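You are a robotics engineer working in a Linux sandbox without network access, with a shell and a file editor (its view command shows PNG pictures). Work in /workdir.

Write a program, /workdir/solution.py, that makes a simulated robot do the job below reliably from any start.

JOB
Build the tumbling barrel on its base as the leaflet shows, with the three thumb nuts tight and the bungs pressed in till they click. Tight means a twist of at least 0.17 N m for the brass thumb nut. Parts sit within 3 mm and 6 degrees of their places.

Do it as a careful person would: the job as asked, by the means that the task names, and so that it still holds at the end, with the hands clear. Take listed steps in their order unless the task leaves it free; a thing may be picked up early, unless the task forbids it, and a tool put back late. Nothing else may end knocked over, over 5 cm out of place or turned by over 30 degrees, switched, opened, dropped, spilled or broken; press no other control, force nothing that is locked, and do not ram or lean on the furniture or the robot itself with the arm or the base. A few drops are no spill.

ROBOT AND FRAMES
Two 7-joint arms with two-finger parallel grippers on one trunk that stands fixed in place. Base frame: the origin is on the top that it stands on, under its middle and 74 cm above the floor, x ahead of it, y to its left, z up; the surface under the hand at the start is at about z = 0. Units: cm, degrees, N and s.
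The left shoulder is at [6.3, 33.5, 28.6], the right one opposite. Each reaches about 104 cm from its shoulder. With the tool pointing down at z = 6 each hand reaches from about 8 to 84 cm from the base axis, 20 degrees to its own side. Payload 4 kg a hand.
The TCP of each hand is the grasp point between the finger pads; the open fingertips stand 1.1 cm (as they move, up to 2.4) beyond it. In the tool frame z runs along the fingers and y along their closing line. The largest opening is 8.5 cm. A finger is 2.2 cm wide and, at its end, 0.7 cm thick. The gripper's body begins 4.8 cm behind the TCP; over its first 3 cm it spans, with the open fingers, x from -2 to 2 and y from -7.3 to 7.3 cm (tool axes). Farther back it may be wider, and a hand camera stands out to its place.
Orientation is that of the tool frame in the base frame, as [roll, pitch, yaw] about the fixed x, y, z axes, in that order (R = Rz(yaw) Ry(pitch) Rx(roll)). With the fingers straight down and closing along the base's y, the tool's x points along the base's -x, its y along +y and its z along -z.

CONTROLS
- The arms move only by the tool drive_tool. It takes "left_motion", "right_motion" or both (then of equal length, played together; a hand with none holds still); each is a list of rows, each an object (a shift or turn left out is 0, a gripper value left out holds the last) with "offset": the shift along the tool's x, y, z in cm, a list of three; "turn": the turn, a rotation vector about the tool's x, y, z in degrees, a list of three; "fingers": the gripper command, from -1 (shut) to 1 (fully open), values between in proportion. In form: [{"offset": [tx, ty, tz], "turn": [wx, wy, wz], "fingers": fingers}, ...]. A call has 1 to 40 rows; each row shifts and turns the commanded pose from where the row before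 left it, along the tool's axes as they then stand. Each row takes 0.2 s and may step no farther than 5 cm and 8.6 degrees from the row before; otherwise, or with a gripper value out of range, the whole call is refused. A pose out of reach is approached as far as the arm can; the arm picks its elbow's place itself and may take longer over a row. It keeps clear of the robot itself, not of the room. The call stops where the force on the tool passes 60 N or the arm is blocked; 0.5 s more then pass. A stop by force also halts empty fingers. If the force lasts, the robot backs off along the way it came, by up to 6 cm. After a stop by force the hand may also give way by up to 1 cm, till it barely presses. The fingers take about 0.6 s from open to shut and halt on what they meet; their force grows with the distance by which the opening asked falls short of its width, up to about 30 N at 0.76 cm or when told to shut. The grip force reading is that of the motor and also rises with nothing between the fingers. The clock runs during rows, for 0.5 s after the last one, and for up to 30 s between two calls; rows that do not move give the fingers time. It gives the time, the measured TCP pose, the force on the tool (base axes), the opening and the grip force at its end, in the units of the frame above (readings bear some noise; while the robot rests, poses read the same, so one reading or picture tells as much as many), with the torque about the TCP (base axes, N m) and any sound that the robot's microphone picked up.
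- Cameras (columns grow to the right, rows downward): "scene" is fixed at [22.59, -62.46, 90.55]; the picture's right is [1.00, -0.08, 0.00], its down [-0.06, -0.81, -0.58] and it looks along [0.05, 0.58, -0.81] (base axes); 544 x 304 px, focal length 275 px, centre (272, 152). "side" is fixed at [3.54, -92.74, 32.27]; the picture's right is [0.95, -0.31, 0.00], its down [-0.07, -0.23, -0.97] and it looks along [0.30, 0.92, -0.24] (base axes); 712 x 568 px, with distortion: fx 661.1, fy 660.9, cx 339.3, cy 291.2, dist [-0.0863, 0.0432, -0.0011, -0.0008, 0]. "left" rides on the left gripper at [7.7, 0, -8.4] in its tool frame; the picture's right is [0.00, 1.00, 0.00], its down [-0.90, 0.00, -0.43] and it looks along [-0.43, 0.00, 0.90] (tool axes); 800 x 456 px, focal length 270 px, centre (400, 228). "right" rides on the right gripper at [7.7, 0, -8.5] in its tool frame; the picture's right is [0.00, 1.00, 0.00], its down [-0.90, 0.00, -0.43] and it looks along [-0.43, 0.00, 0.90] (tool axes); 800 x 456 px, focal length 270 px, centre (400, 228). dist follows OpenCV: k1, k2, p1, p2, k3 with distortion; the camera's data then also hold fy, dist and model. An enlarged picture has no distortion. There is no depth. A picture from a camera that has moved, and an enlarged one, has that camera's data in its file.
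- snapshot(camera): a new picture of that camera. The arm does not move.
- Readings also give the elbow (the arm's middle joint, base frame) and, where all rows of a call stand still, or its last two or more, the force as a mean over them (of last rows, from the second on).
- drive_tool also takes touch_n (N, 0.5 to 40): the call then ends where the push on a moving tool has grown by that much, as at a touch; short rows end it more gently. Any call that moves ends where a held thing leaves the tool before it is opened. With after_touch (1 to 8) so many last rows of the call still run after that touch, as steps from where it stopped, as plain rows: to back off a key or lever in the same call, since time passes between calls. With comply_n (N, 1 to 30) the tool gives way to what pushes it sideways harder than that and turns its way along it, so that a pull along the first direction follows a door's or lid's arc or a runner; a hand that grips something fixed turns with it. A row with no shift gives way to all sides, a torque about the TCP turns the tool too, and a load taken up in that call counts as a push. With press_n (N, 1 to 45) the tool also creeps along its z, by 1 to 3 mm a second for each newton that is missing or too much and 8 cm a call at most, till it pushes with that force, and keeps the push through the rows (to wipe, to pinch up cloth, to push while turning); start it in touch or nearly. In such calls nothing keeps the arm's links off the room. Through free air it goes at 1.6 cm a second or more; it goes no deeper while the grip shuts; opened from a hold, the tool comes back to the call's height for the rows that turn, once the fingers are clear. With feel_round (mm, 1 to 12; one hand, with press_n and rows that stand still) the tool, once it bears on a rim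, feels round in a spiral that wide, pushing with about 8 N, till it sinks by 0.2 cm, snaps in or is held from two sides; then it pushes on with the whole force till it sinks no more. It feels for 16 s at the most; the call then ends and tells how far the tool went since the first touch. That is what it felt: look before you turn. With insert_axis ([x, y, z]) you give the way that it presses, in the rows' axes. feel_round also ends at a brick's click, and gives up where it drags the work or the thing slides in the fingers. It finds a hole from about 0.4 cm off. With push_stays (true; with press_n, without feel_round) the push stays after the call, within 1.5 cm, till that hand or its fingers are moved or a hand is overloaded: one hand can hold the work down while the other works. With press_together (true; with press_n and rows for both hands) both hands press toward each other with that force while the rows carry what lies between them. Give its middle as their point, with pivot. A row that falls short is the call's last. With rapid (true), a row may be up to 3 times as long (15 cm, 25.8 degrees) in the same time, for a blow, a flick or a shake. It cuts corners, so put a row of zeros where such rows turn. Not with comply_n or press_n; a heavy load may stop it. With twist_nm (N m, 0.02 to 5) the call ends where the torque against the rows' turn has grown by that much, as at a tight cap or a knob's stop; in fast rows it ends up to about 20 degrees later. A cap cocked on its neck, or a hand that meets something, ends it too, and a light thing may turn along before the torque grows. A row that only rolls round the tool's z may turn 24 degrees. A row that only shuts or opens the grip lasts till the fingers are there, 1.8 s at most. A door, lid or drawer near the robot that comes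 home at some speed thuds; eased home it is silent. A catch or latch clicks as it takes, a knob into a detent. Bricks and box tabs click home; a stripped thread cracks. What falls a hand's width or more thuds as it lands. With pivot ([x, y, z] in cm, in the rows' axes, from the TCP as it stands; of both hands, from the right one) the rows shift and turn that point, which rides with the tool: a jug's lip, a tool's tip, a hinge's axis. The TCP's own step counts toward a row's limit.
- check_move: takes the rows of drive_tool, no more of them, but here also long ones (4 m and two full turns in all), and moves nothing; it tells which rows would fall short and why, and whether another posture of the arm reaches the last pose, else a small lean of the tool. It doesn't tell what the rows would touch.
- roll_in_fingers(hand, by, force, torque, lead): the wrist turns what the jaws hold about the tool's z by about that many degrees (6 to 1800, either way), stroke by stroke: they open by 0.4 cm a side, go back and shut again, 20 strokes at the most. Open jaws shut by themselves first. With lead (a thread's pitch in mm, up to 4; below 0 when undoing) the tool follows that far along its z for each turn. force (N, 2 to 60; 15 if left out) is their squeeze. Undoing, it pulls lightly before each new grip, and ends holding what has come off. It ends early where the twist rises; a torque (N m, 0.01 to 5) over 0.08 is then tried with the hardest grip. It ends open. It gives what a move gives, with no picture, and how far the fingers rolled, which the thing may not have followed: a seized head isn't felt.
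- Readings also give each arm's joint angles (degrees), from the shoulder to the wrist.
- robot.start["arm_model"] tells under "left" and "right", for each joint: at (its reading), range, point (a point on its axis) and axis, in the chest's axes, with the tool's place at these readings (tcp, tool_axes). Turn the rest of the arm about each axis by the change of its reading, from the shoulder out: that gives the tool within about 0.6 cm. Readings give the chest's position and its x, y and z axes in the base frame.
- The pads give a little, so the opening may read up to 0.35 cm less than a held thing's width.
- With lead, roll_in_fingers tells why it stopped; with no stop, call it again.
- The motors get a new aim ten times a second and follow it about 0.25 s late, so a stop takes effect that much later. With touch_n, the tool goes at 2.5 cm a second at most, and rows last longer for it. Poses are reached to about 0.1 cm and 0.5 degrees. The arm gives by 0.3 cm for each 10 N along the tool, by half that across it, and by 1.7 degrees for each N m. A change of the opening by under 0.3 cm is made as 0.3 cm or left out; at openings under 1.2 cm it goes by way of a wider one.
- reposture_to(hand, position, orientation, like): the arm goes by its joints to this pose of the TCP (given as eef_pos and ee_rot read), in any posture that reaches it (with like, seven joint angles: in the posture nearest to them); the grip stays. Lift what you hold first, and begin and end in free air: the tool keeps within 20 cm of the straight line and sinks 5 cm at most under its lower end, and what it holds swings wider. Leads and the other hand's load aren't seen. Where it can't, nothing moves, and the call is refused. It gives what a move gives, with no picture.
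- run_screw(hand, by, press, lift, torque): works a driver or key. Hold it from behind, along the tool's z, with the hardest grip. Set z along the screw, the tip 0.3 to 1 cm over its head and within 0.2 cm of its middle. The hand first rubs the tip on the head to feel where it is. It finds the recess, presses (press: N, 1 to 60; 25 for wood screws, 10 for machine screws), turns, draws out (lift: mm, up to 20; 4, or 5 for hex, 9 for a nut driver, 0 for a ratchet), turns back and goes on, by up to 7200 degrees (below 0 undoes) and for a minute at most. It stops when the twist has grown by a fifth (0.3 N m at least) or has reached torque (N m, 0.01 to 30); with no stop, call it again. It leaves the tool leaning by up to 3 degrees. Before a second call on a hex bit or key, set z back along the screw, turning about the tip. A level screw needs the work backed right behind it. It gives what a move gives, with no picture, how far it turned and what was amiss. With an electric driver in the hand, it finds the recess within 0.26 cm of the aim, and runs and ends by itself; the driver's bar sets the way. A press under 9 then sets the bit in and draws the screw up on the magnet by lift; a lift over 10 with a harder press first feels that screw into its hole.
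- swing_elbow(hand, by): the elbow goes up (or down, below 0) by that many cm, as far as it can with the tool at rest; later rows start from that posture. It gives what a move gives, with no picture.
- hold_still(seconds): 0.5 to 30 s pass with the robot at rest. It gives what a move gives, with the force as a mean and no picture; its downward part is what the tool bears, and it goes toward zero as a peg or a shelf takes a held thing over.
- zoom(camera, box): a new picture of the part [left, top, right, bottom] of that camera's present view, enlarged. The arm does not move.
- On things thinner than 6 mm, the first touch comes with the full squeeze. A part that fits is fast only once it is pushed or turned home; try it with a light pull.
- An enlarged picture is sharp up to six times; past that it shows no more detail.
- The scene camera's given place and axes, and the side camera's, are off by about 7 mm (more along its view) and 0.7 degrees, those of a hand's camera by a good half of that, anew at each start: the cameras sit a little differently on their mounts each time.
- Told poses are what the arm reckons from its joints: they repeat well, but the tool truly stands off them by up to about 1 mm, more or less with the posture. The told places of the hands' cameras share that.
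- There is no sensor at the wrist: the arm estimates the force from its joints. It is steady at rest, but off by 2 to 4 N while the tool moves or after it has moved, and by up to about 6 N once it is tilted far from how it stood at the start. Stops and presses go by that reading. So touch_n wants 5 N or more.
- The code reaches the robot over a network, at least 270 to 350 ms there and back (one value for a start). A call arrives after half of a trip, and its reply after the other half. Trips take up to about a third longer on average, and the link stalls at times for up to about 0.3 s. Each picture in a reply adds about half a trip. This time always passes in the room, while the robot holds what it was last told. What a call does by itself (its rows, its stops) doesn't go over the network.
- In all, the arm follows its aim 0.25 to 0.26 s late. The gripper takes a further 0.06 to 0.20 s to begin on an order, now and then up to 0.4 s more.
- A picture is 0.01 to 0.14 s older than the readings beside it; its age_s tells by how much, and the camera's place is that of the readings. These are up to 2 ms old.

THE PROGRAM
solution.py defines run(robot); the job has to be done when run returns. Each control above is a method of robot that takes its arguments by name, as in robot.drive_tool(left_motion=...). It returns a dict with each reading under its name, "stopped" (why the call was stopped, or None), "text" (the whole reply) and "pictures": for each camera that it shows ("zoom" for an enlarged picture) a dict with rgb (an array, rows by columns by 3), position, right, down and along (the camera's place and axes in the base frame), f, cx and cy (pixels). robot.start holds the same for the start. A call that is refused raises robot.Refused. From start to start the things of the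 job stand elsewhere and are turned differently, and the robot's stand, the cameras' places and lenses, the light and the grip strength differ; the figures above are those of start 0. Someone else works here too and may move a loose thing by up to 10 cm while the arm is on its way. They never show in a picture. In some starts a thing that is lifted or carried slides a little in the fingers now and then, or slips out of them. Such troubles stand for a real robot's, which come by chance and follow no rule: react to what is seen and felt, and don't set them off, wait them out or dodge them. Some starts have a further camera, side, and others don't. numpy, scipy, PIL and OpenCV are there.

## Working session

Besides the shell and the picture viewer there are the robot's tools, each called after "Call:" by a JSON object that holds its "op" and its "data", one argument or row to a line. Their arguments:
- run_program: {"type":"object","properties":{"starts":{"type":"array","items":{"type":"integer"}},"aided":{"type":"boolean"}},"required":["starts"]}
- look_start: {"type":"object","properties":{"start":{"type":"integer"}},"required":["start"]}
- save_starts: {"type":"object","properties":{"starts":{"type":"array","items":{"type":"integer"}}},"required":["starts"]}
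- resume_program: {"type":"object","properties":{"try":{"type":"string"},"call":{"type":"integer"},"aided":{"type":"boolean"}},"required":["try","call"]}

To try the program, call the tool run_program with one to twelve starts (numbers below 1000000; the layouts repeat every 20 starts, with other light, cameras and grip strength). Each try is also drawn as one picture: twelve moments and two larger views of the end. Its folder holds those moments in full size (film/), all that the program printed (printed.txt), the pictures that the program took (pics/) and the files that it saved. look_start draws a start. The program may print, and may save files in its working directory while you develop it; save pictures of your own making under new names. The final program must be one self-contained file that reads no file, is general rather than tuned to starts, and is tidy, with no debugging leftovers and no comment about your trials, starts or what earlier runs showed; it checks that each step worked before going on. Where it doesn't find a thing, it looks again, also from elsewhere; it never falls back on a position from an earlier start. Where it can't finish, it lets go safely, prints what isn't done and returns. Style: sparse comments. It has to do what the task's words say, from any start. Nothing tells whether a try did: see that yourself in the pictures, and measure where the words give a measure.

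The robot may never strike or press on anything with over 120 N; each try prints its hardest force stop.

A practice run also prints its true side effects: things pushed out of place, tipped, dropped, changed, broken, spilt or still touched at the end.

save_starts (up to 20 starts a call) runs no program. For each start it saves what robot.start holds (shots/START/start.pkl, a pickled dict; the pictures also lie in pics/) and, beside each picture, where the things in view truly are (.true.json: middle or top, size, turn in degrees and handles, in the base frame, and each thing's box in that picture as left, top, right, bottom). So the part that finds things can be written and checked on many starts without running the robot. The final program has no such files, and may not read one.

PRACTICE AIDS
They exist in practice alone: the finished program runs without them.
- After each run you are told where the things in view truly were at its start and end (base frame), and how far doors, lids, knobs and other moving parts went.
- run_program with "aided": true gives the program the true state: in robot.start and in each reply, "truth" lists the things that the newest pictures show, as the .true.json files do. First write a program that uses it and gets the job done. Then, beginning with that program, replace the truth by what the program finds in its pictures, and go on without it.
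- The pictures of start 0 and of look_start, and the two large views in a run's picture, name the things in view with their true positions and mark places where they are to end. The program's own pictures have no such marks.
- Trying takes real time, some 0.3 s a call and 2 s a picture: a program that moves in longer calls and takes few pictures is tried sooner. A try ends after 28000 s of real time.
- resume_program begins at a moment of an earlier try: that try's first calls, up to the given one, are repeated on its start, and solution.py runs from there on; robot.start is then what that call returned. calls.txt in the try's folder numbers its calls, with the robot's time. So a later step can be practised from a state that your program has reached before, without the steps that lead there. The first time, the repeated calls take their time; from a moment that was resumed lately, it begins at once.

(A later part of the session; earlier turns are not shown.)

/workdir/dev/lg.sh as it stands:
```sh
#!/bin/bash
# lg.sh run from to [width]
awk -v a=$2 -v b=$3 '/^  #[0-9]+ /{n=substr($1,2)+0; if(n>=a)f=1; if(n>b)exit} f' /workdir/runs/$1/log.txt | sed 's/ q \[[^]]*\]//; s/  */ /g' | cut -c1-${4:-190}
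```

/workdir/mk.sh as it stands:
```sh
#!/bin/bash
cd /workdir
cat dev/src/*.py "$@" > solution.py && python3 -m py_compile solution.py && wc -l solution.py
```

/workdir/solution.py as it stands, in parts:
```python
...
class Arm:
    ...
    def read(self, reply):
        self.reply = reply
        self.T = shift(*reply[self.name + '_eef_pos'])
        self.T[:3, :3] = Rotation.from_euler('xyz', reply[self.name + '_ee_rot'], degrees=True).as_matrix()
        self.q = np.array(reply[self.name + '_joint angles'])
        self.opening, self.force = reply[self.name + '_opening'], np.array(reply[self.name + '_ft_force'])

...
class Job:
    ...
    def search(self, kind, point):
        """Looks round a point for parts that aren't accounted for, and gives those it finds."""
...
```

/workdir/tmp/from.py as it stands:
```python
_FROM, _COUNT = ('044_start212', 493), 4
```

```bash
cd /workdir && cat dev/res.py; ./dev/lg.sh 055_start317 350 358 150; sed -n '355,359p' runs/055_start317/calls.txt | cut -c1-120
```

```text
# dev overlay: goes on from the state recorded in an earlier try; _FROM = (run, call of the record)
def _restore(robot):
    src, call = _FROM
    n, recs = int(src.split('start')[1]), []
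    with open('/workdir/runs/%s/views.pkl' % src, 'rb') as f:
        while not recs or recs[-1]['call'] < call: recs.append(_pk.load(f))
    robot.start = _pk.load(open('/workdir/shots/%d/start.pkl' % (n % 20), 'rb'))
    job, rec = Job(robot), recs[-1]
    K = {k.name: k for k in globals().values() if isinstance(k, Kind)}
    K['mast'] = K['shoulder'] = K['column']; K['fittings'] = K['strip']
    for k in ('fixed', 'built', 'loose'): setattr(job, k, [Thing(K[a], T) for a, T in rec['world'][k]])
    job.base, job.rack = job.built[0], job.fixed[3]; job.station = job.rack.T @ shift(y=-18)
    job.fixed[5:] = [Thing(STRIP, job.station), Thing(WALL, job.station), *(Thing(NEXT_BENCH, job.station @ shift(y=y)) for y in (80, -100))]
    import re
    text = open('/workdir/runs/%s/log.txt' % src).read()
    for arm in job.arms:
        m = re.search(r'> calibrate %s.*?  error \[(.*?)\] \[(.*?)\] base .*? lean [\d.]+ (None|\[(.*?)\]) (\w+)' % arm.name, text, re.S)
        if m and m[5] == 'True':
            v = lambda t: np.array(t.split(), float)
            arm.error, arm.wood = shift(*v(m[1])) @ turn(v(m[2])), v(m[4]); job.able.append(arm)
        if arm.name == rec['hand']: job.arm = arm
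    reply = robot.hold_still(seconds=0.5)
    for arm in job.arms: arm.read(reply); arm.aim = arm.T
    for part in job.loose: part.doubted = lean(part.T) > 8
    job.loose = [p for p in job.loose if not any(p.kind is q.kind and q is not p and norm(p.at() - q.at()) < 0 for q in job.loose)]
    _JOB[0] = job
    return job
def run(robot):
    _wrap(robot)
    job = _restore(robot)
    job.rise()
    f = robot.drive_tool
    def g(**kw):
        if _CALLS[0] > 400: raise SystemExit('call cap')
        return f(**kw)
    robot.drive_tool = g
    try:
        todo = [(kind, place) for kind, places in STEPS for place in places if not job.filled(kind, place)]
        for kind, place in todo[:_COUNT]: job.mount(kind, place)
        print('done')
    except Trouble as e: print('GAVE UP', e)
    _log('ALL', [(t['name'][-5:], t['centre'], t['tilt']) for t in _TRUTH[0] or []])
 #350 908 r roll_ 0 {'by': 900, 'force': 15, 'torque': 0.25, 'lead': 1.0} [36.29 -1.52 14.25] [-179.9 -0.3 31.5] F [0.6 1. 0. ] op 3.72 ['fingers roll
 #351 920 r roll_ 0 {'by': 60, 'force': 15, 'torque': 0.25, 'lead': 1.0} [36.27 -1.52 14.25] [179.9 -0.2 27.8] F [ 0.3 -0.5 0.4] op 3.72 ['fingers rol
> check nut [ 0. 8.5 11.6] yaw -135.0 lean 0.0 cpu 90
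 #352 921 r drive 3 [36.25 -1.46 16.31] [179.9 -0.3 27.8] F [ 0.2 -0.2 -0.3] op 3.76 
 #353 922 r drive 1 [36.21 -1.5 17.27] [179.9 -0.3 27.8] F [ 0.5 0.1 -3.3] op 3.76 
 fit [354] check nut 0.74 [36.37 -1.43 11.59] yaw -135.1 lean 0.1 moved [0.02 0.04 0. ] 
 #355 925 r drive 5 [36.21 -1.49 19.35] [179.9 -0.3 27.8] F [ 1.3 -0.7 -2.9] op 3.72 
 #356 926 r drive 1 [36.26 -1.48 22.11] [179.9 -0.3 27.8] F [-0.8 1.7 -1.8] op 3.76 
===== mount nut [-7.36 -4.25 11.6 ] yaw -150.0 lean 0.0 cpu 90
> examine nut [ 50.52 -38.31 0. ] yaw 0.0 lean 0.0 cpu 91
 #357 932 r drive 22 [ 50.58 -38.36 9.8 ] [179.9 -0.2 60.3] F [ 0. -0.1 -1. ] op 8.48 
355 925.1 s drive_tool
356 926.1 s drive_tool
357 932.4 s drive_tool
358 932.7 s zoom
359 937.6 s drive_tool
```

```bash
cd /workdir && sed -i 's|^    _JOB\[0\] = job$|    job.columns, job.leaflet = job.fixed[:3], job.fixed[4]; job.loose[:0] = [Thing(K[a], shift(*p)) for a, p in globals().get("_MORE", [])]\n    _JOB[0] = job|' dev/res.py && echo "_FROM, _COUNT, _MORE = ('055_start317', 358), 5, [('nut', (50.52, -38.31, 0))]" > tmp/from.py && ./mk.sh dev/dbg.py tmp/from.py dev/res.py
```

```text
1956 solution.py
```

Call:
{"op": "resume_program", "data": {
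  "try": "runs/055_start317",
  "call": 356
}}

```text
start 317: the program ran to its end; ended at 1671 s after 164 calls; force stops 0; side effects: none; picture: runs/056_start317/film.png
truly, at the start (base frame, cm): wooden stave middle [26.5, 8.0, 5.6], turned -90.0 degrees; wooden stave middle [30.5, 8.0, 5.6], turned -90.0 degrees; wooden stave middle [34.5, 8.0, 5.6], turned -90.0 degrees; wooden stave middle [38.5, 8.0, 5.6], turned -90.0 degrees; wooden stave middle [42.5, 8.0, 5.6], turned -90.0 degrees; wooden stave middle [46.5, 8.0, 5.6], turned -90.0 degrees; blue vane middle [26.5, 17.5, 5.5], turned -90.0 degrees; blue vane middle [31.0, 17.5, 5.5], turned -90.0 degrees; blue vane middle [35.5, 17.5, 5.5], turned -90.0 degrees; six-sided axle middle [44.0, 17.5, 7.6], turned -90.0 degrees; spacer tube middle [29.5, 24.4, 5.6], turned -90.0 degrees; spacer tube middle [36.5, 24.4, 5.6], turned -90.0 degrees; spacer tube middle [43.5, 24.4, 5.6], turned -90.0 degrees; green end plate middle [27.1, -42.3, 1.9], turned 64.0 degrees; brass thumb nut middle [49.2, -43.6, 1.2], turned 89.0 degrees; orange bung middle [55.0, -40.3, 1.2], turned 0.0 degrees
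truly, at the end (base frame, cm): wooden stave middle [39.4, -14.8, 5.8], turned -150.0 degrees; wooden stave middle [33.6, -14.9, 5.8], turned 150.0 degrees; wooden stave middle [30.8, -10.1, 5.8], turned 90.0 degrees; wooden stave middle [33.6, -5.3, 5.8], turned 30.0 degrees; wooden stave middle [39.2, -5.2, 5.8], turned -30.0 degrees; wooden stave middle [42.0, -10.0, 5.8], turned -89.0 degrees; blue vane middle [36.5, -13.3, 5.7], turned -90.0 degrees; blue vane middle [33.7, -8.5, 5.7], turned -30.0 degrees; blue vane middle [39.2, -8.5, 5.7], turned 30.0 degrees; six-sided axle middle [36.5, -10.1, 7.8], turned -120.0 degrees; spacer tube middle [43.8, -14.3, 5.8], turned -30.0 degrees; spacer tube middle [29.2, -14.4, 5.8], turned 60.0 degrees; spacer tube middle [36.4, -1.5, 5.8], turned -90.0 degrees; green end plate middle [36.5, -10.0, 11.9], turned 150.0 degrees; brass thumb nut middle [43.8, -14.3, 12.4], turned -159.0 degrees; orange bung middle [36.5, -6.4, 12.1], turned 13.0 degrees
done
```

```bash
cd /workdir; grep "^>\|^===\|!!!\|->" runs/056_start317/log.txt | cut -c1-120 | head -50
```

```text
===== mount nut [-7.36 -4.25 11.6 ] yaw -150.0 lean 0.0 cpu 1
> examine nut [ 50.52 -38.31   0.  ] yaw 0.0 lean 0.0 cpu 2
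  -> examine True cpu 3
> restage nut [ 50.47 -38.18   0.24] yaw -0.9 lean 32.5 [ 29.14 -14.13  11.61] yaw -150.1 lean 0.1 cpu 3
> take nut [ 50.47 -38.18   0.24] yaw -0.9 lean 32.5 right [-0.37  0.    2.73] yaw -0.0 lean 165.0   cpu 5
> put_down  cpu 6
  -> restage True cpu 7
> examine nut [ 56.58 -48.06  -0.1 ] yaw 30.1 lean 0.3 cpu 8
  -> examine True cpu 9
> take nut [ 56.46 -48.05  -0.08] yaw -85.8 lean 1.8 right [-0.    0.    2.93] yaw 60.0 lean 180.0   cpu 9
> insert [-7.36 -4.25 11.6 ] yaw -150.0 lean 0.0 cpu 10
> fasten [-7.36 -4.25 11.6 ] yaw 60.0 lean 0.0 cpu 12
> check nut [-7.36 -4.25 11.6 ] yaw 60.0 lean 0.0 cpu 12
===== mount nut [ 7.36 -4.25 11.6 ] yaw -30.0 lean 0.0 cpu 13
> examine nut [ 49.32 -43.94   0.  ] yaw 0.0 lean 0.0 cpu 13
  -> examine True cpu 14
> take nut [ 49.27 -43.6    0.34] yaw 110.5 lean 1.9 right [ 0.   -0.    2.93] yaw -150.0 lean 180.0   cpu 15
> insert [ 7.36 -4.25 11.6 ] yaw -30.0 lean 0.0 cpu 15
> fasten [ 7.36 -4.25 11.6 ] yaw -105.0 lean 0.0 cpu 18
> check nut [ 7.36 -4.25 11.6 ] yaw -105.0 lean 0.0 cpu 18
===== mount bung [ 0.   3.6 10.9] yaw 90.0 lean 0.0 cpu 18
> examine bung [ 54.84 -39.96   0.  ] yaw 0.0 lean 0.0 cpu 19
  -> examine True cpu 20
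> take bung [ 54.96 -40.19  -0.1 ] yaw 1.4 lean 0.0 right [-0.    0.    3.61] yaw 60.0 lean 180.0   cpu 21
> insert [ 0.   3.6 10.9] yaw 90.0 lean 0.0 cpu 21
> fasten [ 0.   3.6 10.9] yaw 15.0 lean 0.0 cpu 24
> check bung [ 0.   3.6 10.9] yaw 15.0 lean 0.0 cpu 24
===== mount bung [-3.12 -1.8  10.9 ] yaw -150.0 lean 0.0 cpu 25
> examine bung [ 58.03 -54.33   0.  ] yaw 0.0 lean 0.0 cpu 25
  -> examine True cpu 27
> take bung [ 58.15 -54.63  -0.12] yaw -63.2 lean 0.0 right [-0.    0.    3.61] yaw 45.0 lean 180.0   cpu 27
> insert [-3.12 -1.8  10.9 ] yaw -150.0 lean 0.0 cpu 28
> fasten [-3.12 -1.8  10.9 ] yaw -30.0 lean 0.0 cpu 32
> check bung [-3.12 -1.8  10.9 ] yaw -30.0 lean 0.0 cpu 32
===== mount bung [ 3.12 -1.8  10.9 ] yaw -30.0 lean 0.0 cpu 32
> examine bung [ 41.13 -59.44   0.  ] yaw 0.0 lean 0.0 cpu 33
  -> examine True cpu 34
> take bung [ 41.19 -59.7   -0.1 ] yaw -44.3 lean 0.0 right [0.   0.   3.61] yaw 0.0 lean 180.0   cpu 34
> insert [ 3.12 -1.8  10.9 ] yaw -30.0 lean 0.0 cpu 35
> fasten [ 3.12 -1.8  10.9 ] yaw -30.0 lean 0.0 cpu 38
> check bung [ 3.12 -1.8  10.9 ] yaw -30.0 lean 0.0 cpu 38
```

View /workdir/runs/056_start317/film.png

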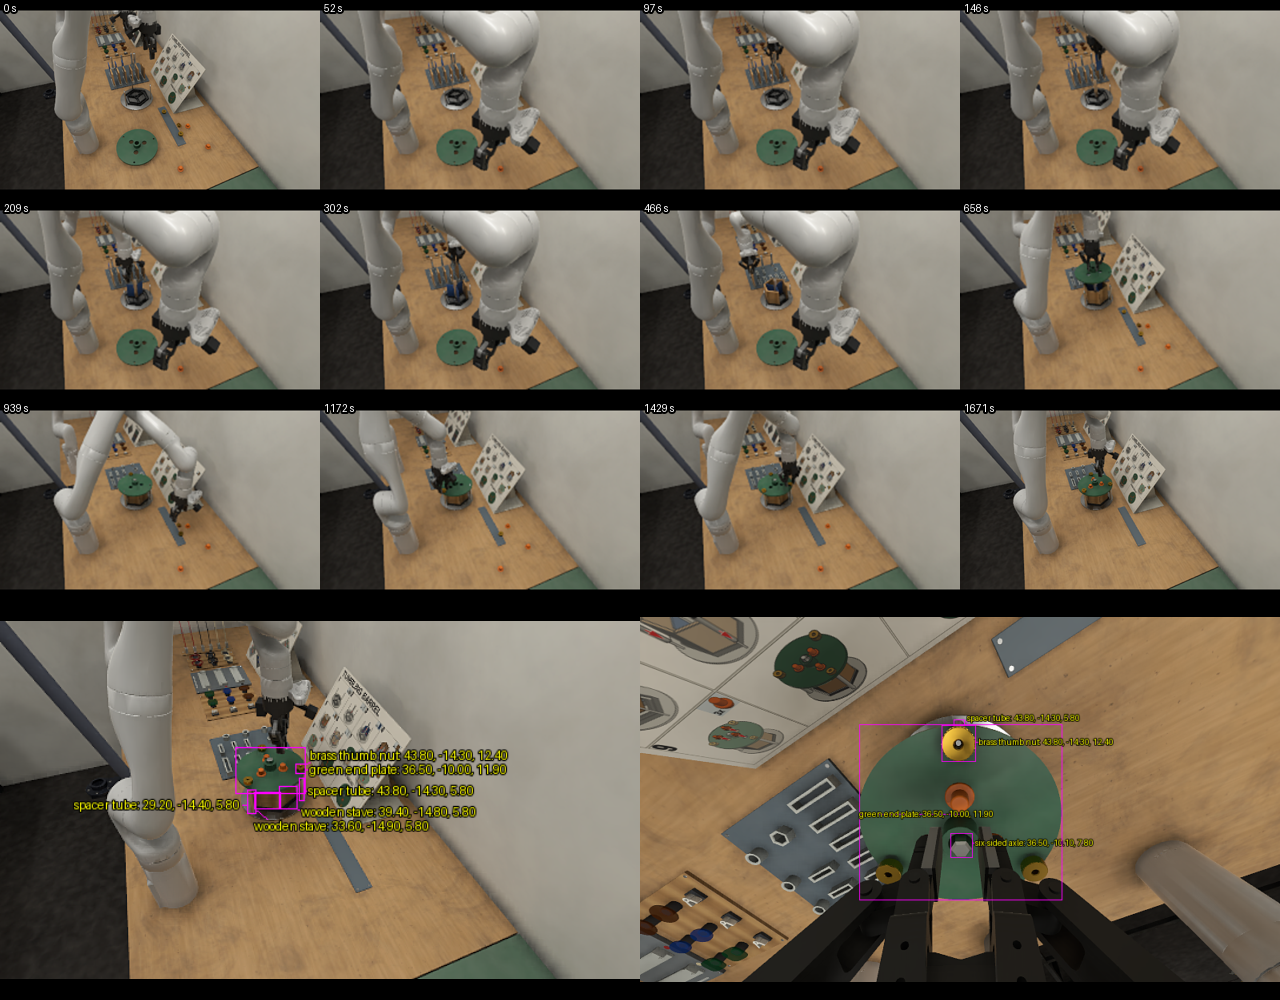

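```bash
cd /workdir && ./mk.sh && cp solution.py bak/solution_clean3.py && mkdir -p bak/src14 && cp dev/src/* bak/src14/ && python3 - <<'E'
import ast,re,collections
src=open('solution.py').read(); tree=ast.parse(src)
words=collections.Counter(re.findall(r'[A-Za-z_]\w*',src))
names=[n.name for n in ast.walk(tree) if isinstance(n,(ast.FunctionDef,ast.ClassDef))]+[t.id for n in tree.body if isinstance(n,ast.Assign) for x in n.targets for t in ast.walk(x) if isinstance(t,ast.Name)]+[a.asname or a.name for n in tree.body if isinstance(n,(ast.Import,ast.ImportFrom)) for a in n.names]
print('unused',[n for n in names if words[n]<2], 'longest',max(map(len,src.split('\n'))))
print([l.strip() for l in src.split('\n') if re.search(r'\bopen\(|pickle|truth|print\(',l)])
print([l.strip() for l in src.split('\n') if l.strip().startswith('#') and '----' not in l])
E
```

```text
1824 solution.py
unused [] longest 138
["print(f'{kind.name}: {setback}')", 'print(setback)', "print(f'Stopped: {trouble}.')", 'print(f\'Not mounted: {", ".join(undone)}.\' if undone else \'The barrel is built.\')']
['# Where the parts stand in the rack, and where they go on the base.', '# Across a finger: z, half its breadth, its inner and its outer side.', '# The flanks of upright metal mirror the bench.', '# Brass mirrors the bungs, so one part may be listed as two.']
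```

Call:
{"op": "run_program", "data": {
  "starts": [324,325,326,327,328,329,330,331,332,333,335,337]
}}

```text
start 324: the program ran to its end; ended at 1746 s after 550 calls; force stops 0; side effects: none; picture: runs/057_start324/film.png
truly, at the start (base frame, cm): wooden stave middle [21.5, -7.0, 5.6], turned -90.0 degrees; wooden stave middle [25.5, -7.0, 5.6], turned -90.0 degrees; wooden stave middle [29.5, -7.0, 5.6], turned -90.0 degrees; wooden stave middle [33.5, -7.0, 5.6], turned -90.0 degrees; wooden stave middle [37.5, -7.0, 5.6], turned -90.0 degrees; wooden stave middle [41.5, -7.0, 5.6], turned -90.0 degrees; blue vane middle [21.5, 2.5, 5.5], turned -90.0 degrees; blue vane middle [26.0, 2.5, 5.5], turned -90.0 degrees; blue vane middle [30.5, 2.5, 5.5], turned -90.0 degrees; six-sided axle middle [39.0, 2.5, 7.6], turned -90.0 degrees; spacer tube middle [24.5, 9.4, 5.6], turned -90.0 degrees; spacer tube middle [31.5, 9.4, 5.6], turned -90.0 degrees; spacer tube middle [38.5, 9.4, 5.6], turned -90.0 degrees; green end plate middle [16.9, -52.2, 1.9], turned 20.0 degrees; brass thumb nut middle [32.9, -58.7, 0.8], turned 126.0 degrees; orange bung middle [60.2, -65.8, 1.2], turned 62.0 degrees
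truly, at the end (base frame, cm): wooden stave middle [33.9, -29.8, 5.8], turned -151.0 degrees; wooden stave middle [28.4, -29.7, 5.8], turned 149.0 degrees; wooden stave middle [25.8, -24.7, 5.8], turned 89.0 degrees; wooden stave middle [28.6, -20.0, 5.8], turned 28.0 degrees; wooden stave middle [34.2, -20.1, 5.8], turned -31.0 degrees; wooden stave middle [36.9, -25.0, 5.8], turned -92.0 degrees; blue vane middle [31.3, -28.1, 5.7], turned 88.0 degrees; blue vane middle [28.6, -23.2, 5.7], turned -31.0 degrees; blue vane middle [34.1, -23.4, 5.7], turned 28.0 degrees; six-sided axle middle [31.3, -24.9, 7.8], turned -121.0 degrees; spacer tube middle [38.6, -29.4, 5.8], turned -166.0 degrees; spacer tube middle [23.9, -28.9, 5.8], turned -121.0 degrees; spacer tube middle [31.5, -16.4, 5.8], turned -47.0 degrees; green end plate middle [31.3, -24.9, 11.9], turned 29.0 degrees; brass thumb nut middle [38.6, -29.3, 12.4], turned -53.0 degrees; orange bung middle [31.4, -21.3, 12.1], turned -121.0 degrees
nut: it has moved
The barrel is built.

start 325: the program ran to its end; ended at 1670 s after 552 calls; force stops 0; side effects: none; picture: runs/057_start325/film.png
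truly, at the start (base frame, cm): wooden stave middle [26.5, 18.0, 5.6], turned -90.0 degrees; wooden stave middle [30.5, 18.0, 5.6], turned -90.0 degrees; wooden stave middle [34.5, 18.0, 5.6], turned -90.0 degrees; wooden stave middle [38.5, 18.0, 5.6], turned -90.0 degrees; wooden stave middle [42.5, 18.0, 5.6], turned -90.0 degrees; wooden stave middle [46.5, 18.0, 5.6], turned -90.0 degrees; blue vane middle [26.5, 27.5, 5.5], turned -90.0 degrees; blue vane middle [31.0, 27.5, 5.5], turned -90.0 degrees; blue vane middle [35.5, 27.5, 5.5], turned -90.0 degrees; six-sided axle middle [44.0, 27.5, 7.6], turned -90.0 degrees; spacer tube middle [29.5, 34.4, 5.6], turned -90.0 degrees; spacer tube middle [36.5, 34.4, 5.6], turned -90.0 degrees; spacer tube middle [43.5, 34.4, 5.6], turned -90.0 degrees; green end plate middle [27.0, -23.6, 1.9], turned 176.0 degrees; brass thumb nut middle [63.0, -27.1, 0.8], turned 7.0 degrees; orange bung middle [49.7, 1.0, 1.2], turned -91.0 degrees
truly, at the end (base frame, cm): wooden stave middle [39.4, -5.0, 5.8], turned -151.0 degrees; wooden stave middle [33.7, -4.9, 5.8], turned 149.0 degrees; wooden stave middle [31.0, -0.1, 5.8], turned 89.0 degrees; wooden stave middle [33.9, 4.8, 5.8], turned 29.0 degrees; wooden stave middle [39.5, 4.6, 5.8], turned -31.0 degrees; wooden stave middle [42.2, -0.3, 5.8], turned -91.0 degrees; blue vane middle [39.5, 1.2, 5.7], turned 29.0 degrees; blue vane middle [36.5, -3.4, 5.7], turned -91.0 degrees; blue vane middle [33.8, 1.5, 5.7], turned -31.0 degrees; six-sided axle middle [36.6, -0.2, 7.8], turned 119.0 degrees; spacer tube middle [29.2, -4.3, 5.8], turned 134.0 degrees; spacer tube middle [43.8, -4.5, 5.8], turned -46.0 degrees; spacer tube middle [36.8, 8.4, 5.8], turned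 -121.0 degrees; green end plate middle [36.7, -0.2, 11.9], turned 149.0 degrees; brass thumb nut middle [36.8, 8.3, 12.4], turned -165.0 degrees; orange bung middle [39.8, -2.0, 12.1], turned 149.0 degrees
plate: it slipped out of the fingers
plate: it has moved
The barrel is built.

start 326: the program ran to its end; ended at 1861 s after 586 calls; force stops 0; side effects: none; picture: runs/057_start326/film.png
truly, at the start (base frame, cm): wooden stave middle [26.5, 8.0, 5.6], turned -90.0 degrees; wooden stave middle [30.5, 8.0, 5.6], turned -90.0 degrees; wooden stave middle [34.5, 8.0, 5.6], turned -90.0 degrees; wooden stave middle [38.5, 8.0, 5.6], turned -90.0 degrees; wooden stave middle [42.5, 8.0, 5.6], turned -90.0 degrees; wooden stave middle [46.5, 8.0, 5.6], turned -90.0 degrees; blue vane middle [26.5, 17.5, 5.5], turned -90.0 degrees; blue vane middle [31.0, 17.5, 5.5], turned -90.0 degrees; blue vane middle [35.5, 17.5, 5.5], turned -90.0 degrees; six-sided axle middle [44.0, 17.5, 7.6], turned -90.0 degrees; spacer tube middle [29.5, 24.4, 5.6], turned -90.0 degrees; spacer tube middle [36.5, 24.4, 5.6], turned -90.0 degrees; spacer tube middle [43.5, 24.4, 5.6], turned -90.0 degrees; green end plate middle [23.0, -31.4, 1.9], turned 3.0 degrees; brass thumb nut middle [60.3, -43.8, 0.8], turned 153.0 degrees; orange bung middle [56.5, -56.5, 1.2], turned 33.0 degrees
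truly, at the end (base frame, cm): wooden stave middle [39.4, -14.9, 5.8], turned -151.0 degrees; wooden stave middle [33.7, -14.9, 5.8], turned 149.0 degrees; wooden stave middle [31.0, -10.0, 5.8], turned 90.0 degrees; wooden stave middle [33.8, -5.2, 5.8], turned 30.0 degrees; wooden stave middle [39.3, -5.3, 5.8], turned -30.0 degrees; wooden stave middle [42.2, -10.1, 5.8], turned -90.0 degrees; blue vane middle [36.5, -13.3, 5.7], turned -90.0 degrees; blue vane middle [33.8, -8.5, 5.7], turned -30.0 degrees; blue vane middle [39.4, -8.5, 5.7], turned 30.0 degrees; six-sided axle middle [36.6, -10.1, 7.8], turned -120.0 degrees; spacer tube middle [43.9, -14.4, 5.8], turned -31.0 degrees; spacer tube middle [29.2, -14.3, 5.8], turned 60.0 degrees; spacer tube middle [36.7, -1.6, 5.8], turned -91.0 degrees; green end plate middle [36.6, -10.1, 11.9], turned 30.0 degrees; brass thumb nut middle [43.9, -14.4, 12.4], turned -95.0 degrees; orange bung middle [33.4, -11.9, 12.1], turned 65.0 degrees
nut: it has moved
The barrel is built.

start 327: the program ran to its end; ended at 1753 s after 555 calls; force stops 0; side effects: none; picture: runs/057_start327/film.png
truly, at the start (base frame, cm): wooden stave middle [26.5, -2.0, 5.6], turned -90.0 degrees; wooden stave middle [30.5, -2.0, 5.6], turned -90.0 degrees; wooden stave middle [34.5, -2.0, 5.6], turned -90.0 degrees; wooden stave middle [38.5, -2.0, 5.6], turned -90.0 degrees; wooden stave middle [42.5, -2.0, 5.6], turned -90.0 degrees; wooden stave middle [46.5, -2.0, 5.6], turned -90.0 degrees; blue vane middle [26.5, 7.5, 5.5], turned -90.0 degrees; blue vane middle [31.0, 7.5, 5.5], turned -90.0 degrees; blue vane middle [35.5, 7.5, 5.5], turned -90.0 degrees; six-sided axle middle [44.0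, 7.5, 7.6], turned -90.0 degrees; spacer tube middle [29.5, 14.4, 5.6], turned -90.0 degrees; spacer tube middle [36.5, 14.4, 5.6], turned -90.0 degrees; spacer tube middle [43.5, 14.4, 5.6], turned -90.0 degrees; green end plate middle [25.6, -44.6, 1.9], turned -10.0 degrees; brass thumb nut middle [53.2, -53.4, 0.8], turned -54.0 degrees; orange bung middle [49.3, -31.0, 1.4], turned 0.0 degrees
truly, at the end (base frame, cm): wooden stave middle [39.2, -24.9, 5.8], turned -150.0 degrees; wooden stave middle [33.6, -24.9, 5.8], turned 150.0 degrees; wooden stave middle [30.9, -20.1, 5.8], turned 90.0 degrees; wooden stave middle [33.6, -15.2, 5.8], turned 30.0 degrees; wooden stave middle [39.2, -15.2, 5.8], turned -30.0 degrees; wooden stave middle [42.0, -20.0, 5.8], turned -90.0 degrees; blue vane middle [36.4, -23.3, 5.7], turned -90.0 degrees; blue vane middle [33.6, -18.5, 5.7], turned -30.0 degrees; blue vane middle [39.2, -18.5, 5.7], turned 30.0 degrees; six-sided axle middle [36.4, -20.1, 7.8], turned -120.0 degrees; spacer tube middle [43.8, -24.3, 5.8], turned -180.0 degrees; spacer tube middle [29.1, -24.3, 5.8], turned -120.0 degrees; spacer tube middle [36.4, -11.6, 5.8], turned -45.0 degrees; green end plate middle [36.3, -20.0, 11.9], turned 30.0 degrees; brass thumb nut middle [29.1, -24.4, 12.4], turned 44.0 degrees; orange bung middle [36.3, -16.4, 12.1], turned -154.0 degrees
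nut: it slipped out of the fingers
bung: it has moved
The barrel is built.

start 328: the program ran to its end; ended at 1805 s after 575 calls; force stops 0; side effects: none; picture: runs/057_start328/film.png
truly, at the start (base frame, cm): wooden stave middle [21.5, 8.0, 5.6], turned -90.0 degrees; wooden stave middle [25.5, 8.0, 5.6], turned -90.0 degrees; wooden stave middle [29.5, 8.0, 5.6], turned -90.0 degrees; wooden stave middle [33.5, 8.0, 5.6], turned -90.0 degrees; wooden stave middle [37.5, 8.0, 5.6], turned -90.0 degrees; wooden stave middle [41.5, 8.0, 5.6], turned -90.0 degrees; blue vane middle [21.5, 17.5, 5.5], turned -90.0 degrees; blue vane middle [26.0, 17.5, 5.5], turned -90.0 degrees; blue vane middle [30.5, 17.5, 5.5], turned -90.0 degrees; six-sided axle middle [39.0, 17.5, 7.6], turned -90.0 degrees; spacer tube middle [24.5, 24.4, 5.6], turned -90.0 degrees; spacer tube middle [31.5, 24.4, 5.6], turned -90.0 degrees; spacer tube middle [38.5, 24.4, 5.6], turned -90.0 degrees; green end plate middle [26.8, -33.1, 1.9], turned 97.0 degrees; brass thumb nut middle [51.1, -35.2, 0.8], turned 47.0 degrees; orange bung middle [47.6, -55.5, 1.2], turned -34.0 degrees
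truly, at the end (base frame, cm): wooden stave middle [34.4, -14.8, 5.8], turned -151.0 degrees; wooden stave middle [28.8, -14.8, 5.8], turned 149.0 degrees; wooden stave middle [26.0, -9.9, 5.8], turned 89.0 degrees; wooden stave middle [28.9, -5.2, 5.8], turned 29.0 degrees; wooden stave middle [34.5, -5.2, 5.8], turned -31.0 degrees; wooden stave middle [37.2, -10.0, 5.8], turned -90.0 degrees; blue vane middle [34.4, -8.5, 5.7], turned 30.0 degrees; blue vane middle [31.6, -13.2, 5.7], turned -90.0 degrees; blue vane middle [28.8, -8.4, 5.7], turned -31.0 degrees; six-sided axle middle [31.6, -10.0, 7.8], turned -121.0 degrees; spacer tube middle [31.7, -1.5, 5.8], turned 10.0 degrees; spacer tube middle [38.9, -14.4, 5.8], turned -121.0 degrees; spacer tube middle [24.2, -14.2, 5.8], turned -150.0 degrees; green end plate middle [31.6, -10.1, 11.9], turned 149.0 degrees; brass thumb nut middle [31.7, -1.5, 12.4], turned -162.0 degrees; orange bung middle [28.5, -11.9, 12.1], turned 13.0 degrees
plate: it slipped out of the fingers
bung: it slipped out of the fingers
The barrel is built.

start 329: the program ran to its end; ended at 1736 s after 536 calls; force stops 0; side effects: none; picture: runs/057_start329/film.png
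truly, at the start (base frame, cm): wooden stave middle [21.5, -7.0, 5.6], turned -90.0 degrees; wooden stave middle [25.5, -7.0, 5.6], turned -90.0 degrees; wooden stave middle [29.5, -7.0, 5.6], turned -90.0 degrees; wooden stave middle [33.5, -7.0, 5.6], turned -90.0 degrees; wooden stave middle [37.5, -7.0, 5.6], turned -90.0 degrees; wooden stave middle [41.5, -7.0, 5.6], turned -90.0 degrees; blue vane middle [21.5, 2.5, 5.5], turned -90.0 degrees; blue vane middle [26.0, 2.5, 5.5], turned -90.0 degrees; blue vane middle [30.5, 2.5, 5.5], turned -90.0 degrees; six-sided axle middle [39.0, 2.5, 7.6], turned -90.0 degrees; spacer tube middle [24.5, 9.4, 5.6], turned -90.0 degrees; spacer tube middle [31.5, 9.4, 5.6], turned -90.0 degrees; spacer tube middle [38.5, 9.4, 5.6], turned -90.0 degrees; green end plate middle [15.6, -52.0, 1.9], turned 63.0 degrees; brass thumb nut middle [35.6, -47.7, 0.8], turned 175.0 degrees; orange bung middle [58.1, -60.5, 1.2], turned 1.0 degrees
truly, at the end (base frame, cm): wooden stave middle [33.7, -30.1, 5.8], turned -152.0 degrees; wooden stave middle [28.2, -29.9, 5.8], turned 148.0 degrees; wooden stave middle [25.6, -24.9, 5.8], turned 88.0 degrees; wooden stave middle [28.5, -20.2, 5.8], turned 28.0 degrees; wooden stave middle [34.1, -20.4, 5.8], turned -32.0 degrees; wooden stave middle [36.8, -25.3, 5.8], turned -91.0 degrees; blue vane middle [31.1, -28.4, 5.7], turned 88.0 degrees; blue vane middle [28.4, -23.5, 5.7], turned -32.0 degrees; blue vane middle [34.0, -23.6, 5.7], turned 28.0 degrees; six-sided axle middle [31.2, -25.2, 7.8], turned -61.0 degrees; spacer tube middle [38.4, -29.6, 5.8], turned 178.0 degrees; spacer tube middle [23.7, -29.2, 5.8], turned -122.0 degrees; spacer tube middle [31.5, -16.6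, 5.8], turned -47.0 degrees; green end plate middle [31.2, -25.1, 11.9], turned 148.0 degrees; brass thumb nut middle [23.7, -29.2, 12.4], turned -45.0 degrees; orange bung middle [31.3, -21.5, 12.1], turned 128.0 degrees
nut: it slipped out of the fingers
The barrel is built.

start 330: the program ran to its end; ended at 1687 s after 529 calls; force stops 0; side effects: none; picture: runs/057_start330/film.png
truly, at the start (base frame, cm): wooden stave middle [26.5, 13.0, 5.6], turned -90.0 degrees; wooden stave middle [30.5, 13.0, 5.6], turned -90.0 degrees; wooden stave middle [34.5, 13.0, 5.6], turned -90.0 degrees; wooden stave middle [38.5, 13.0, 5.6], turned -90.0 degrees; wooden stave middle [42.5, 13.0, 5.6], turned -90.0 degrees; wooden stave middle [46.5, 13.0, 5.6], turned -90.0 degrees; blue vane middle [26.5, 22.5, 5.5], turned -90.0 degrees; blue vane middle [31.0, 22.5, 5.5], turned -90.0 degrees; blue vane middle [35.5, 22.5, 5.5], turned -90.0 degrees; six-sided axle middle [44.0, 22.5, 7.6], turned -90.0 degrees; spacer tube middle [29.5, 29.4, 5.6], turned -90.0 degrees; spacer tube middle [36.5, 29.4, 5.6], turned -90.0 degrees; spacer tube middle [43.5, 29.4, 5.6], turned -90.0 degrees; green end plate middle [30.9, -27.3, 1.9], turned -5.0 degrees; brass thumb nut middle [56.4, -32.4, 0.8], turned -137.0 degrees; orange bung middle [32.9, -54.3, 1.2], turned -130.0 degrees
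truly, at the end (base frame, cm): wooden stave middle [39.3, -9.9, 5.8], turned -151.0 degrees; wooden stave middle [33.6, -9.9, 5.8], turned 150.0 degrees; wooden stave middle [31.0, -5.0, 5.8], turned 90.0 degrees; wooden stave middle [33.8, -0.2, 5.8], turned 29.0 degrees; wooden stave middle [39.4, -0.3, 5.8], turned -30.0 degrees; wooden stave middle [42.1, -5.1, 5.8], turned -90.0 degrees; blue vane middle [39.3, -3.5, 5.7], turned 30.0 degrees; blue vane middle [36.5, -8.3, 5.7], turned -90.0 degrees; blue vane middle [33.8, -3.5, 5.7], turned -30.0 degrees; six-sided axle middle [36.5, -5.1, 7.8], turned -121.0 degrees; spacer tube middle [43.8, -9.4, 5.8], turned -45.0 degrees; spacer tube middle [29.1, -9.2, 5.8], turned 59.0 degrees; spacer tube middle [36.6, 3.4, 5.8], turned 119.0 degrees; green end plate middle [36.5, -5.1, 11.9], turned 30.0 degrees; brass thumb nut middle [36.6, 3.4, 12.4], turned -31.0 degrees; orange bung middle [39.6, -7.0, 12.1], turned -162.0 degrees
The barrel is built.

start 331: the program ran to its end; ended at 1882 s after 575 calls; force stops 0; side effects: none; picture: runs/057_start331/film.png
truly, at the start (base frame, cm): wooden stave middle [26.5, 18.0, 5.6], turned -90.0 degrees; wooden stave middle [30.5, 18.0, 5.6], turned -90.0 degrees; wooden stave middle [34.5, 18.0, 5.6], turned -90.0 degrees; wooden stave middle [38.5, 18.0, 5.6], turned -90.0 degrees; wooden stave middle [42.5, 18.0, 5.6], turned -90.0 degrees; wooden stave middle [46.5, 18.0, 5.6], turned -90.0 degrees; blue vane middle [26.5, 27.5, 5.5], turned -90.0 degrees; blue vane middle [31.0, 27.5, 5.5], turned -90.0 degrees; blue vane middle [35.5, 27.5, 5.5], turned -90.0 degrees; six-sided axle middle [44.0, 27.5, 7.6], turned -90.0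 degrees; spacer tube middle [29.5, 34.4, 5.6], turned -90.0 degrees; spacer tube middle [36.5, 34.4, 5.6], turned -90.0 degrees; spacer tube middle [43.5, 34.4, 5.6], turned -90.0 degrees; green end plate middle [23.5, -25.3, 1.9], turned -1.0 degrees; brass thumb nut middle [41.3, -19.4, 0.8], turned 118.0 degrees; orange bung middle [27.2, -40.0, 1.2], turned 149.0 degrees
truly, at the end (base frame, cm): wooden stave middle [39.3, -4.8, 5.8], turned -150.0 degrees; wooden stave middle [33.6, -5.0, 5.8], turned 150.0 degrees; wooden stave middle [30.7, -0.1, 5.8], turned 90.0 degrees; wooden stave middle [33.6, 4.7, 5.8], turned 30.0 degrees; wooden stave middle [39.2, 4.8, 5.8], turned -30.0 degrees; wooden stave middle [42.0, 0.0, 5.8], turned -90.0 degrees; blue vane middle [39.1, 1.5, 5.7], turned 31.0 degrees; blue vane middle [36.4, -3.3, 5.7], turned -90.0 degrees; blue vane middle [33.6, 1.5, 5.7], turned -30.0 degrees; six-sided axle middle [36.3, -0.1, 7.8], turned 120.0 degrees; spacer tube middle [29.0, -4.4, 5.8], turned 120.0 degrees; spacer tube middle [43.7, -4.3, 5.8], turned -60.0 degrees; spacer tube middle [36.3, 8.5, 5.8], turned -120.0 degrees; green end plate middle [36.4, -0.1, 11.9], turned 30.0 degrees; brass thumb nut middle [43.7, -4.3, 12.4], turned -158.0 degrees; orange bung middle [33.2, -1.9, 12.1], turned -122.0 degrees
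plate: it has moved
The barrel is built.

start 332: the program ran to its end; ended at 1663 s after 512 calls; force stops 0; side effects: none; picture: runs/057_start332/film.png
truly, at the start (base frame, cm): wooden stave middle [26.5, 8.0, 5.6], turned -90.0 degrees; wooden stave middle [30.5, 8.0, 5.6], turned -90.0 degrees; wooden stave middle [34.5, 8.0, 5.6], turned -90.0 degrees; wooden stave middle [38.5, 8.0, 5.6], turned -90.0 degrees; wooden stave middle [42.5, 8.0, 5.6], turned -90.0 degrees; wooden stave middle [46.5, 8.0, 5.6], turned -90.0 degrees; blue vane middle [26.5, 17.5, 5.5], turned -90.0 degrees; blue vane middle [31.0, 17.5, 5.5], turned -90.0 degrees; blue vane middle [35.5, 17.5, 5.5], turned -90.0 degrees; six-sided axle middle [44.0, 17.5, 7.6], turned -90.0 degrees; spacer tube middle [29.5, 24.4, 5.6], turned -90.0 degrees; spacer tube middle [36.5, 24.4, 5.6], turned -90.0 degrees; spacer tube middle [43.5, 24.4, 5.6], turned -90.0 degrees; green end plate middle [26.1, -37.1, 1.9], turned 79.0 degrees; brass thumb nut middle [20.1, -13.3, 0.8], turned 63.0 degrees; orange bung middle [47.2, -34.3, 1.6], turned -156.0 degrees
truly, at the end (base frame, cm): wooden stave middle [39.3, -14.9, 5.8], turned -150.0 degrees; wooden stave middle [33.6, -14.9, 5.8], turned 150.0 degrees; wooden stave middle [30.9, -10.1, 5.8], turned 90.0 degrees; wooden stave middle [33.7, -5.2, 5.8], turned 30.0 degrees; wooden stave middle [39.2, -5.2, 5.8], turned -30.0 degrees; wooden stave middle [42.0, -10.0, 5.8], turned -90.0 degrees; blue vane middle [36.5, -13.2, 5.7], turned -90.0 degrees; blue vane middle [33.7, -8.4, 5.7], turned -30.0 degrees; blue vane middle [39.3, -8.4, 5.7], turned 30.0 degrees; six-sided axle middle [36.5, -10.0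, 7.8], turned 180.0 degrees; spacer tube middle [43.8, -14.3, 5.8], turned -30.0 degrees; spacer tube middle [29.1, -14.3, 5.8], turned 135.0 degrees; spacer tube middle [36.5, -1.6, 5.8], turned -165.0 degrees; green end plate middle [36.4, -10.1, 11.9], turned 150.0 degrees; brass thumb nut middle [43.8, -14.3, 12.4], turned -134.0 degrees; orange bung middle [33.3, -11.9, 12.1], turned -111.0 degrees
The barrel is built.

start 333: the program ran to its end; ended at 1600 s after 506 calls; force stops 0; side effects: none; picture: runs/057_start333/film.png
truly, at the start (base frame, cm): wooden stave middle [26.5, 28.0, 5.6], turned -90.0 degrees; wooden stave middle [30.5, 28.0, 5.6], turned -90.0 degrees; wooden stave middle [34.5, 28.0, 5.6], turned -90.0 degrees; wooden stave middle [38.5, 28.0, 5.6], turned -90.0 degrees; wooden stave middle [42.5, 28.0, 5.6], turned -90.0 degrees; wooden stave middle [46.5, 28.0, 5.6], turned -90.0 degrees; blue vane middle [26.5, 37.5, 5.5], turned -90.0 degrees; blue vane middle [31.0, 37.5, 5.5], turned -90.0 degrees; blue vane middle [35.5, 37.5, 5.5], turned -90.0 degrees; six-sided axle middle [44.0, 37.5, 7.6], turned -90.0 degrees; spacer tube middle [29.5, 44.4, 5.6], turned -90.0 degrees; spacer tube middle [36.5, 44.4, 5.6], turned -90.0 degrees; spacer tube middle [43.5, 44.4, 5.6], turned -90.0 degrees; green end plate middle [16.7, -14.8, 1.9], turned -78.0 degrees; brass thumb nut middle [49.5, 18.8, 0.8], turned 78.0 degrees; orange bung middle [38.1, -18.0, 1.2], turned -27.0 degrees
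truly, at the end (base frame, cm): wooden stave middle [42.1, 10.0, 5.8], turned -91.0 degrees; wooden stave middle [39.2, 5.1, 5.8], turned -150.0 degrees; wooden stave middle [33.6, 5.2, 5.8], turned 150.0 degrees; wooden stave middle [30.9, 10.0, 5.8], turned 90.0 degrees; wooden stave middle [33.7, 14.9, 5.8], turned 30.0 degrees; wooden stave middle [39.3, 14.8, 5.8], turned -30.0 degrees; blue vane middle [39.3, 11.6, 5.7], turned -150.0 degrees; blue vane middle [36.5, 6.8, 5.7], turned 90.0 degrees; blue vane middle [33.7, 11.6, 5.7], turned 150.0 degrees; six-sided axle middle [36.5, 10.0, 7.8], turned -120.0 degrees; spacer tube middle [43.8, 5.8, 5.8], turned -135.0 degrees; spacer tube middle [29.1, 5.7, 5.8], turned 120.0 degrees; spacer tube middle [36.5, 18.5, 5.8], turned 165.0 degrees; green end plate middle [36.5, 10.0, 11.9], turned -90.0 degrees; brass thumb nut middle [36.5, 18.5, 12.4], turned 64.0 degrees; orange bung middle [36.5, 13.6, 12.1], turned -74.0 degrees
The barrel is built.

start 335: the program ran to its end; ended at 1713 s after 550 calls; force stops 0; side effects: none; picture: runs/057_start335/film.png
truly, at the start (base frame, cm): wooden stave middle [26.5, 8.0, 5.6], turned -90.0 degrees; wooden stave middle [30.5, 8.0, 5.6], turned -90.0 degrees; wooden stave middle [34.5, 8.0, 5.6], turned -90.0 degrees; wooden stave middle [38.5, 8.0, 5.6], turned -90.0 degrees; wooden stave middle [42.5, 8.0, 5.6], turned -90.0 degrees; wooden stave middle [46.5, 8.0, 5.6], turned -90.0 degrees; blue vane middle [26.5, 17.5, 5.5], turned -90.0 degrees; blue vane middle [31.0, 17.5, 5.5], turned -90.0 degrees; blue vane middle [35.5, 17.5, 5.5], turned -90.0 degrees; six-sided axle middle [44.0, 17.5, 7.6], turned -90.0 degrees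; spacer tube middle [29.5, 24.4, 5.6], turned -90.0 degrees; spacer tube middle [36.5, 24.4, 5.6], turned -90.0 degrees; spacer tube middle [43.5, 24.4, 5.6], turned -90.0 degrees; green end plate middle [30.1, -32.3, 1.9], turned -89.0 degrees; brass thumb nut middle [27.2, -49.3, 0.8], turned -21.0 degrees; orange bung middle [50.3, -48.7, 1.5], turned 80.0 degrees
truly, at the end (base frame, cm): wooden stave middle [39.4, -14.5, 5.8], turned -150.0 degrees; wooden stave middle [33.7, -14.6, 5.8], turned 150.0 degrees; wooden stave middle [30.9, -9.8, 5.8], turned 90.0 degrees; wooden stave middle [33.7, -5.0, 5.8], turned 31.0 degrees; wooden stave middle [39.3, -4.9, 5.8], turned -30.0 degrees; wooden stave middle [42.1, -9.7, 5.8], turned -90.0 degrees; blue vane middle [36.5, -13.0, 5.7], turned -90.0 degrees; blue vane middle [33.7, -8.2, 5.7], turned -29.0 degrees; blue vane middle [39.3, -8.1, 5.7], turned 31.0 degrees; six-sided axle middle [36.5, -9.8, 7.8], turned -180.0 degrees; spacer tube middle [43.9, -13.9, 5.8], turned -118.0 degrees; spacer tube middle [29.2, -14.1, 5.8], turned 135.0 degrees; spacer tube middle [36.5, -1.3, 5.8], turned 1.0 degrees; green end plate middle [36.6, -9.9, 11.9], turned -89.0 degrees; brass thumb nut middle [43.9, -14.0, 12.4], turned 159.0 degrees; orange bung middle [33.5, -11.7, 12.1], turned 29.0 degrees
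plate: it slipped out of the fingers
The barrel is built.

start 337: the program ran to its end; ended at 2430 s after 868 calls; force stops 0; side effects: none; picture: runs/057_start337/film.png
truly, at the start (base frame, cm): wooden stave middle [26.5, 8.0, 5.6], turned -90.0 degrees; wooden stave middle [30.5, 8.0, 5.6], turned -90.0 degrees; wooden stave middle [34.5, 8.0, 5.6], turned -90.0 degrees; wooden stave middle [38.5, 8.0, 5.6], turned -90.0 degrees; wooden stave middle [42.5, 8.0, 5.6], turned -90.0 degrees; wooden stave middle [46.5, 8.0, 5.6], turned -90.0 degrees; blue vane middle [26.5, 17.5, 5.5], turned -90.0 degrees; blue vane middle [31.0, 17.5, 5.5], turned -90.0 degrees; blue vane middle [35.5, 17.5, 5.5], turned -90.0 degrees; six-sided axle middle [44.0, 17.5, 7.6], turned -90.0 degrees; spacer tube middle [29.5, 24.4, 5.6], turned -90.0 degrees; spacer tube middle [36.5, 24.4, 5.6], turned -90.0 degrees; spacer tube middle [43.5, 24.4, 5.6], turned -90.0 degrees; green end plate middle [27.1, -42.3, 1.9], turned 64.0 degrees; brass thumb nut middle [49.3, -43.6, 1.2], turned 89.0 degrees; orange bung middle [55.0, -40.2, 1.2], turned 0.0 degrees
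truly, at the end (base frame, cm): wooden stave middle [39.0, -15.1, 5.8], turned -151.0 degrees; wooden stave middle [33.4, -15.0, 5.8], turned 149.0 degrees; wooden stave middle [30.6, -10.1, 5.8], turned 89.0 degrees; wooden stave middle [33.4, -5.4, 5.8], turned 29.0 degrees; wooden stave middle [39.0, -5.4, 5.8], turned -31.0 degrees; wooden stave middle [41.8, -10.3, 5.8], turned -91.0 degrees; blue vane middle [36.2, -13.5, 5.7], turned -91.0 degrees; blue vane middle [33.5, -8.6, 5.7], turned -31.0 degrees; blue vane middle [39.0, -8.6, 5.7], turned 29.0 degrees; six-sided axle middle [36.2, -10.2, 7.8], turned -121.0 degrees; spacer tube middle [43.6, -14.5, 5.8], turned -31.0 degrees; spacer tube middle [28.9, -14.4, 5.8], turned 74.0 degrees; spacer tube middle [36.4, -1.8, 5.8], turned -91.0 degrees; green end plate middle [36.2, -10.3, 11.9], turned 149.0 degrees; brass thumb nut middle [43.5, -14.6, 12.4], turned 160.0 degrees; orange bung middle [36.2, -6.7, 12.1], turned 101.0 degrees
plate: it does not go in
plate: it does not go in
plate: it does not go in
The barrel is built.
```

```bash
cd /workdir; ls runs/057_start337 runs/057_start337/film runs/057_start337/pics | head -50; ls runs/057_start337/pics | wc -l; ls runs/057_start337/pics | tail -5; cat runs/057_start337/printed.txt; head -c 600 runs/057_start337/calls.txt
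```

```text
runs/057_start337:
calls.txt
film
film.png
pics
printed.txt
solution.py

runs/057_start337/film:
00_0s.png
01_69s.png
02_130s.png
03_218s.png
04_345s.png
05_538s.png
06_826s.png
07_1024s.png
08_1267s.png
09_1590s.png
10_1997s.png
11_2430s.png

runs/057_start337/pics:
000_left.json
000_left.png
000_right.json
000_right.png
000_scene.json
000_scene.png
000_side.json
000_side.png
008_right.json
008_right.png
010_right.json
010_right.png
013_right.json
013_right.png
016_zoom.json
016_zoom.png
018_zoom.json
018_zoom.png
021_zoom.json
021_zoom.png
023_zoom.json
023_zoom.png
028_zoom.json
028_zoom.png
030_zoom.json
030_zoom.png
033_zoom.json
704
922_zoom.png
924_zoom.json
924_zoom.png
930_zoom.json
930_zoom.png
plate: it does not go in
plate: it does not go in
plate: it does not go in
The barrel is built.
1 1.2 s drive_tool
2 2.3 s drive_tool
3 10.0 s drive_tool
4 11.6 s drive_tool
5 17.9 s drive_tool
6 18.3 s snapshot
7 21.2 s drive_tool
8 21.6 s snapshot
9 24.6 s drive_tool
10 25.0 s snapshot
11 33.5 s drive_tool
12 33.8 s zoom
13 37.9 s drive_tool
14 38.3 s zoom
15 40.9 s drive_tool
16 41.3 s zoom
17 45.4 s drive_tool
18 45.8 s zoom
19 54.0 s drive_tool
20 61.6 s drive_tool
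21 61.9 s zoom
22 66.0 s drive_tool
23 66.4 s zoom
24 69.1 s drive_tool
25 69.4 s zoom
26 73.5 s drive_tool
27 73.9 s zoom
28 83.7 s drive_tool
29 84.0 s zoom
30 88.9 s drive_tool
31 89.3 s zoom
32 93.7 s drive_tool
33 94
```

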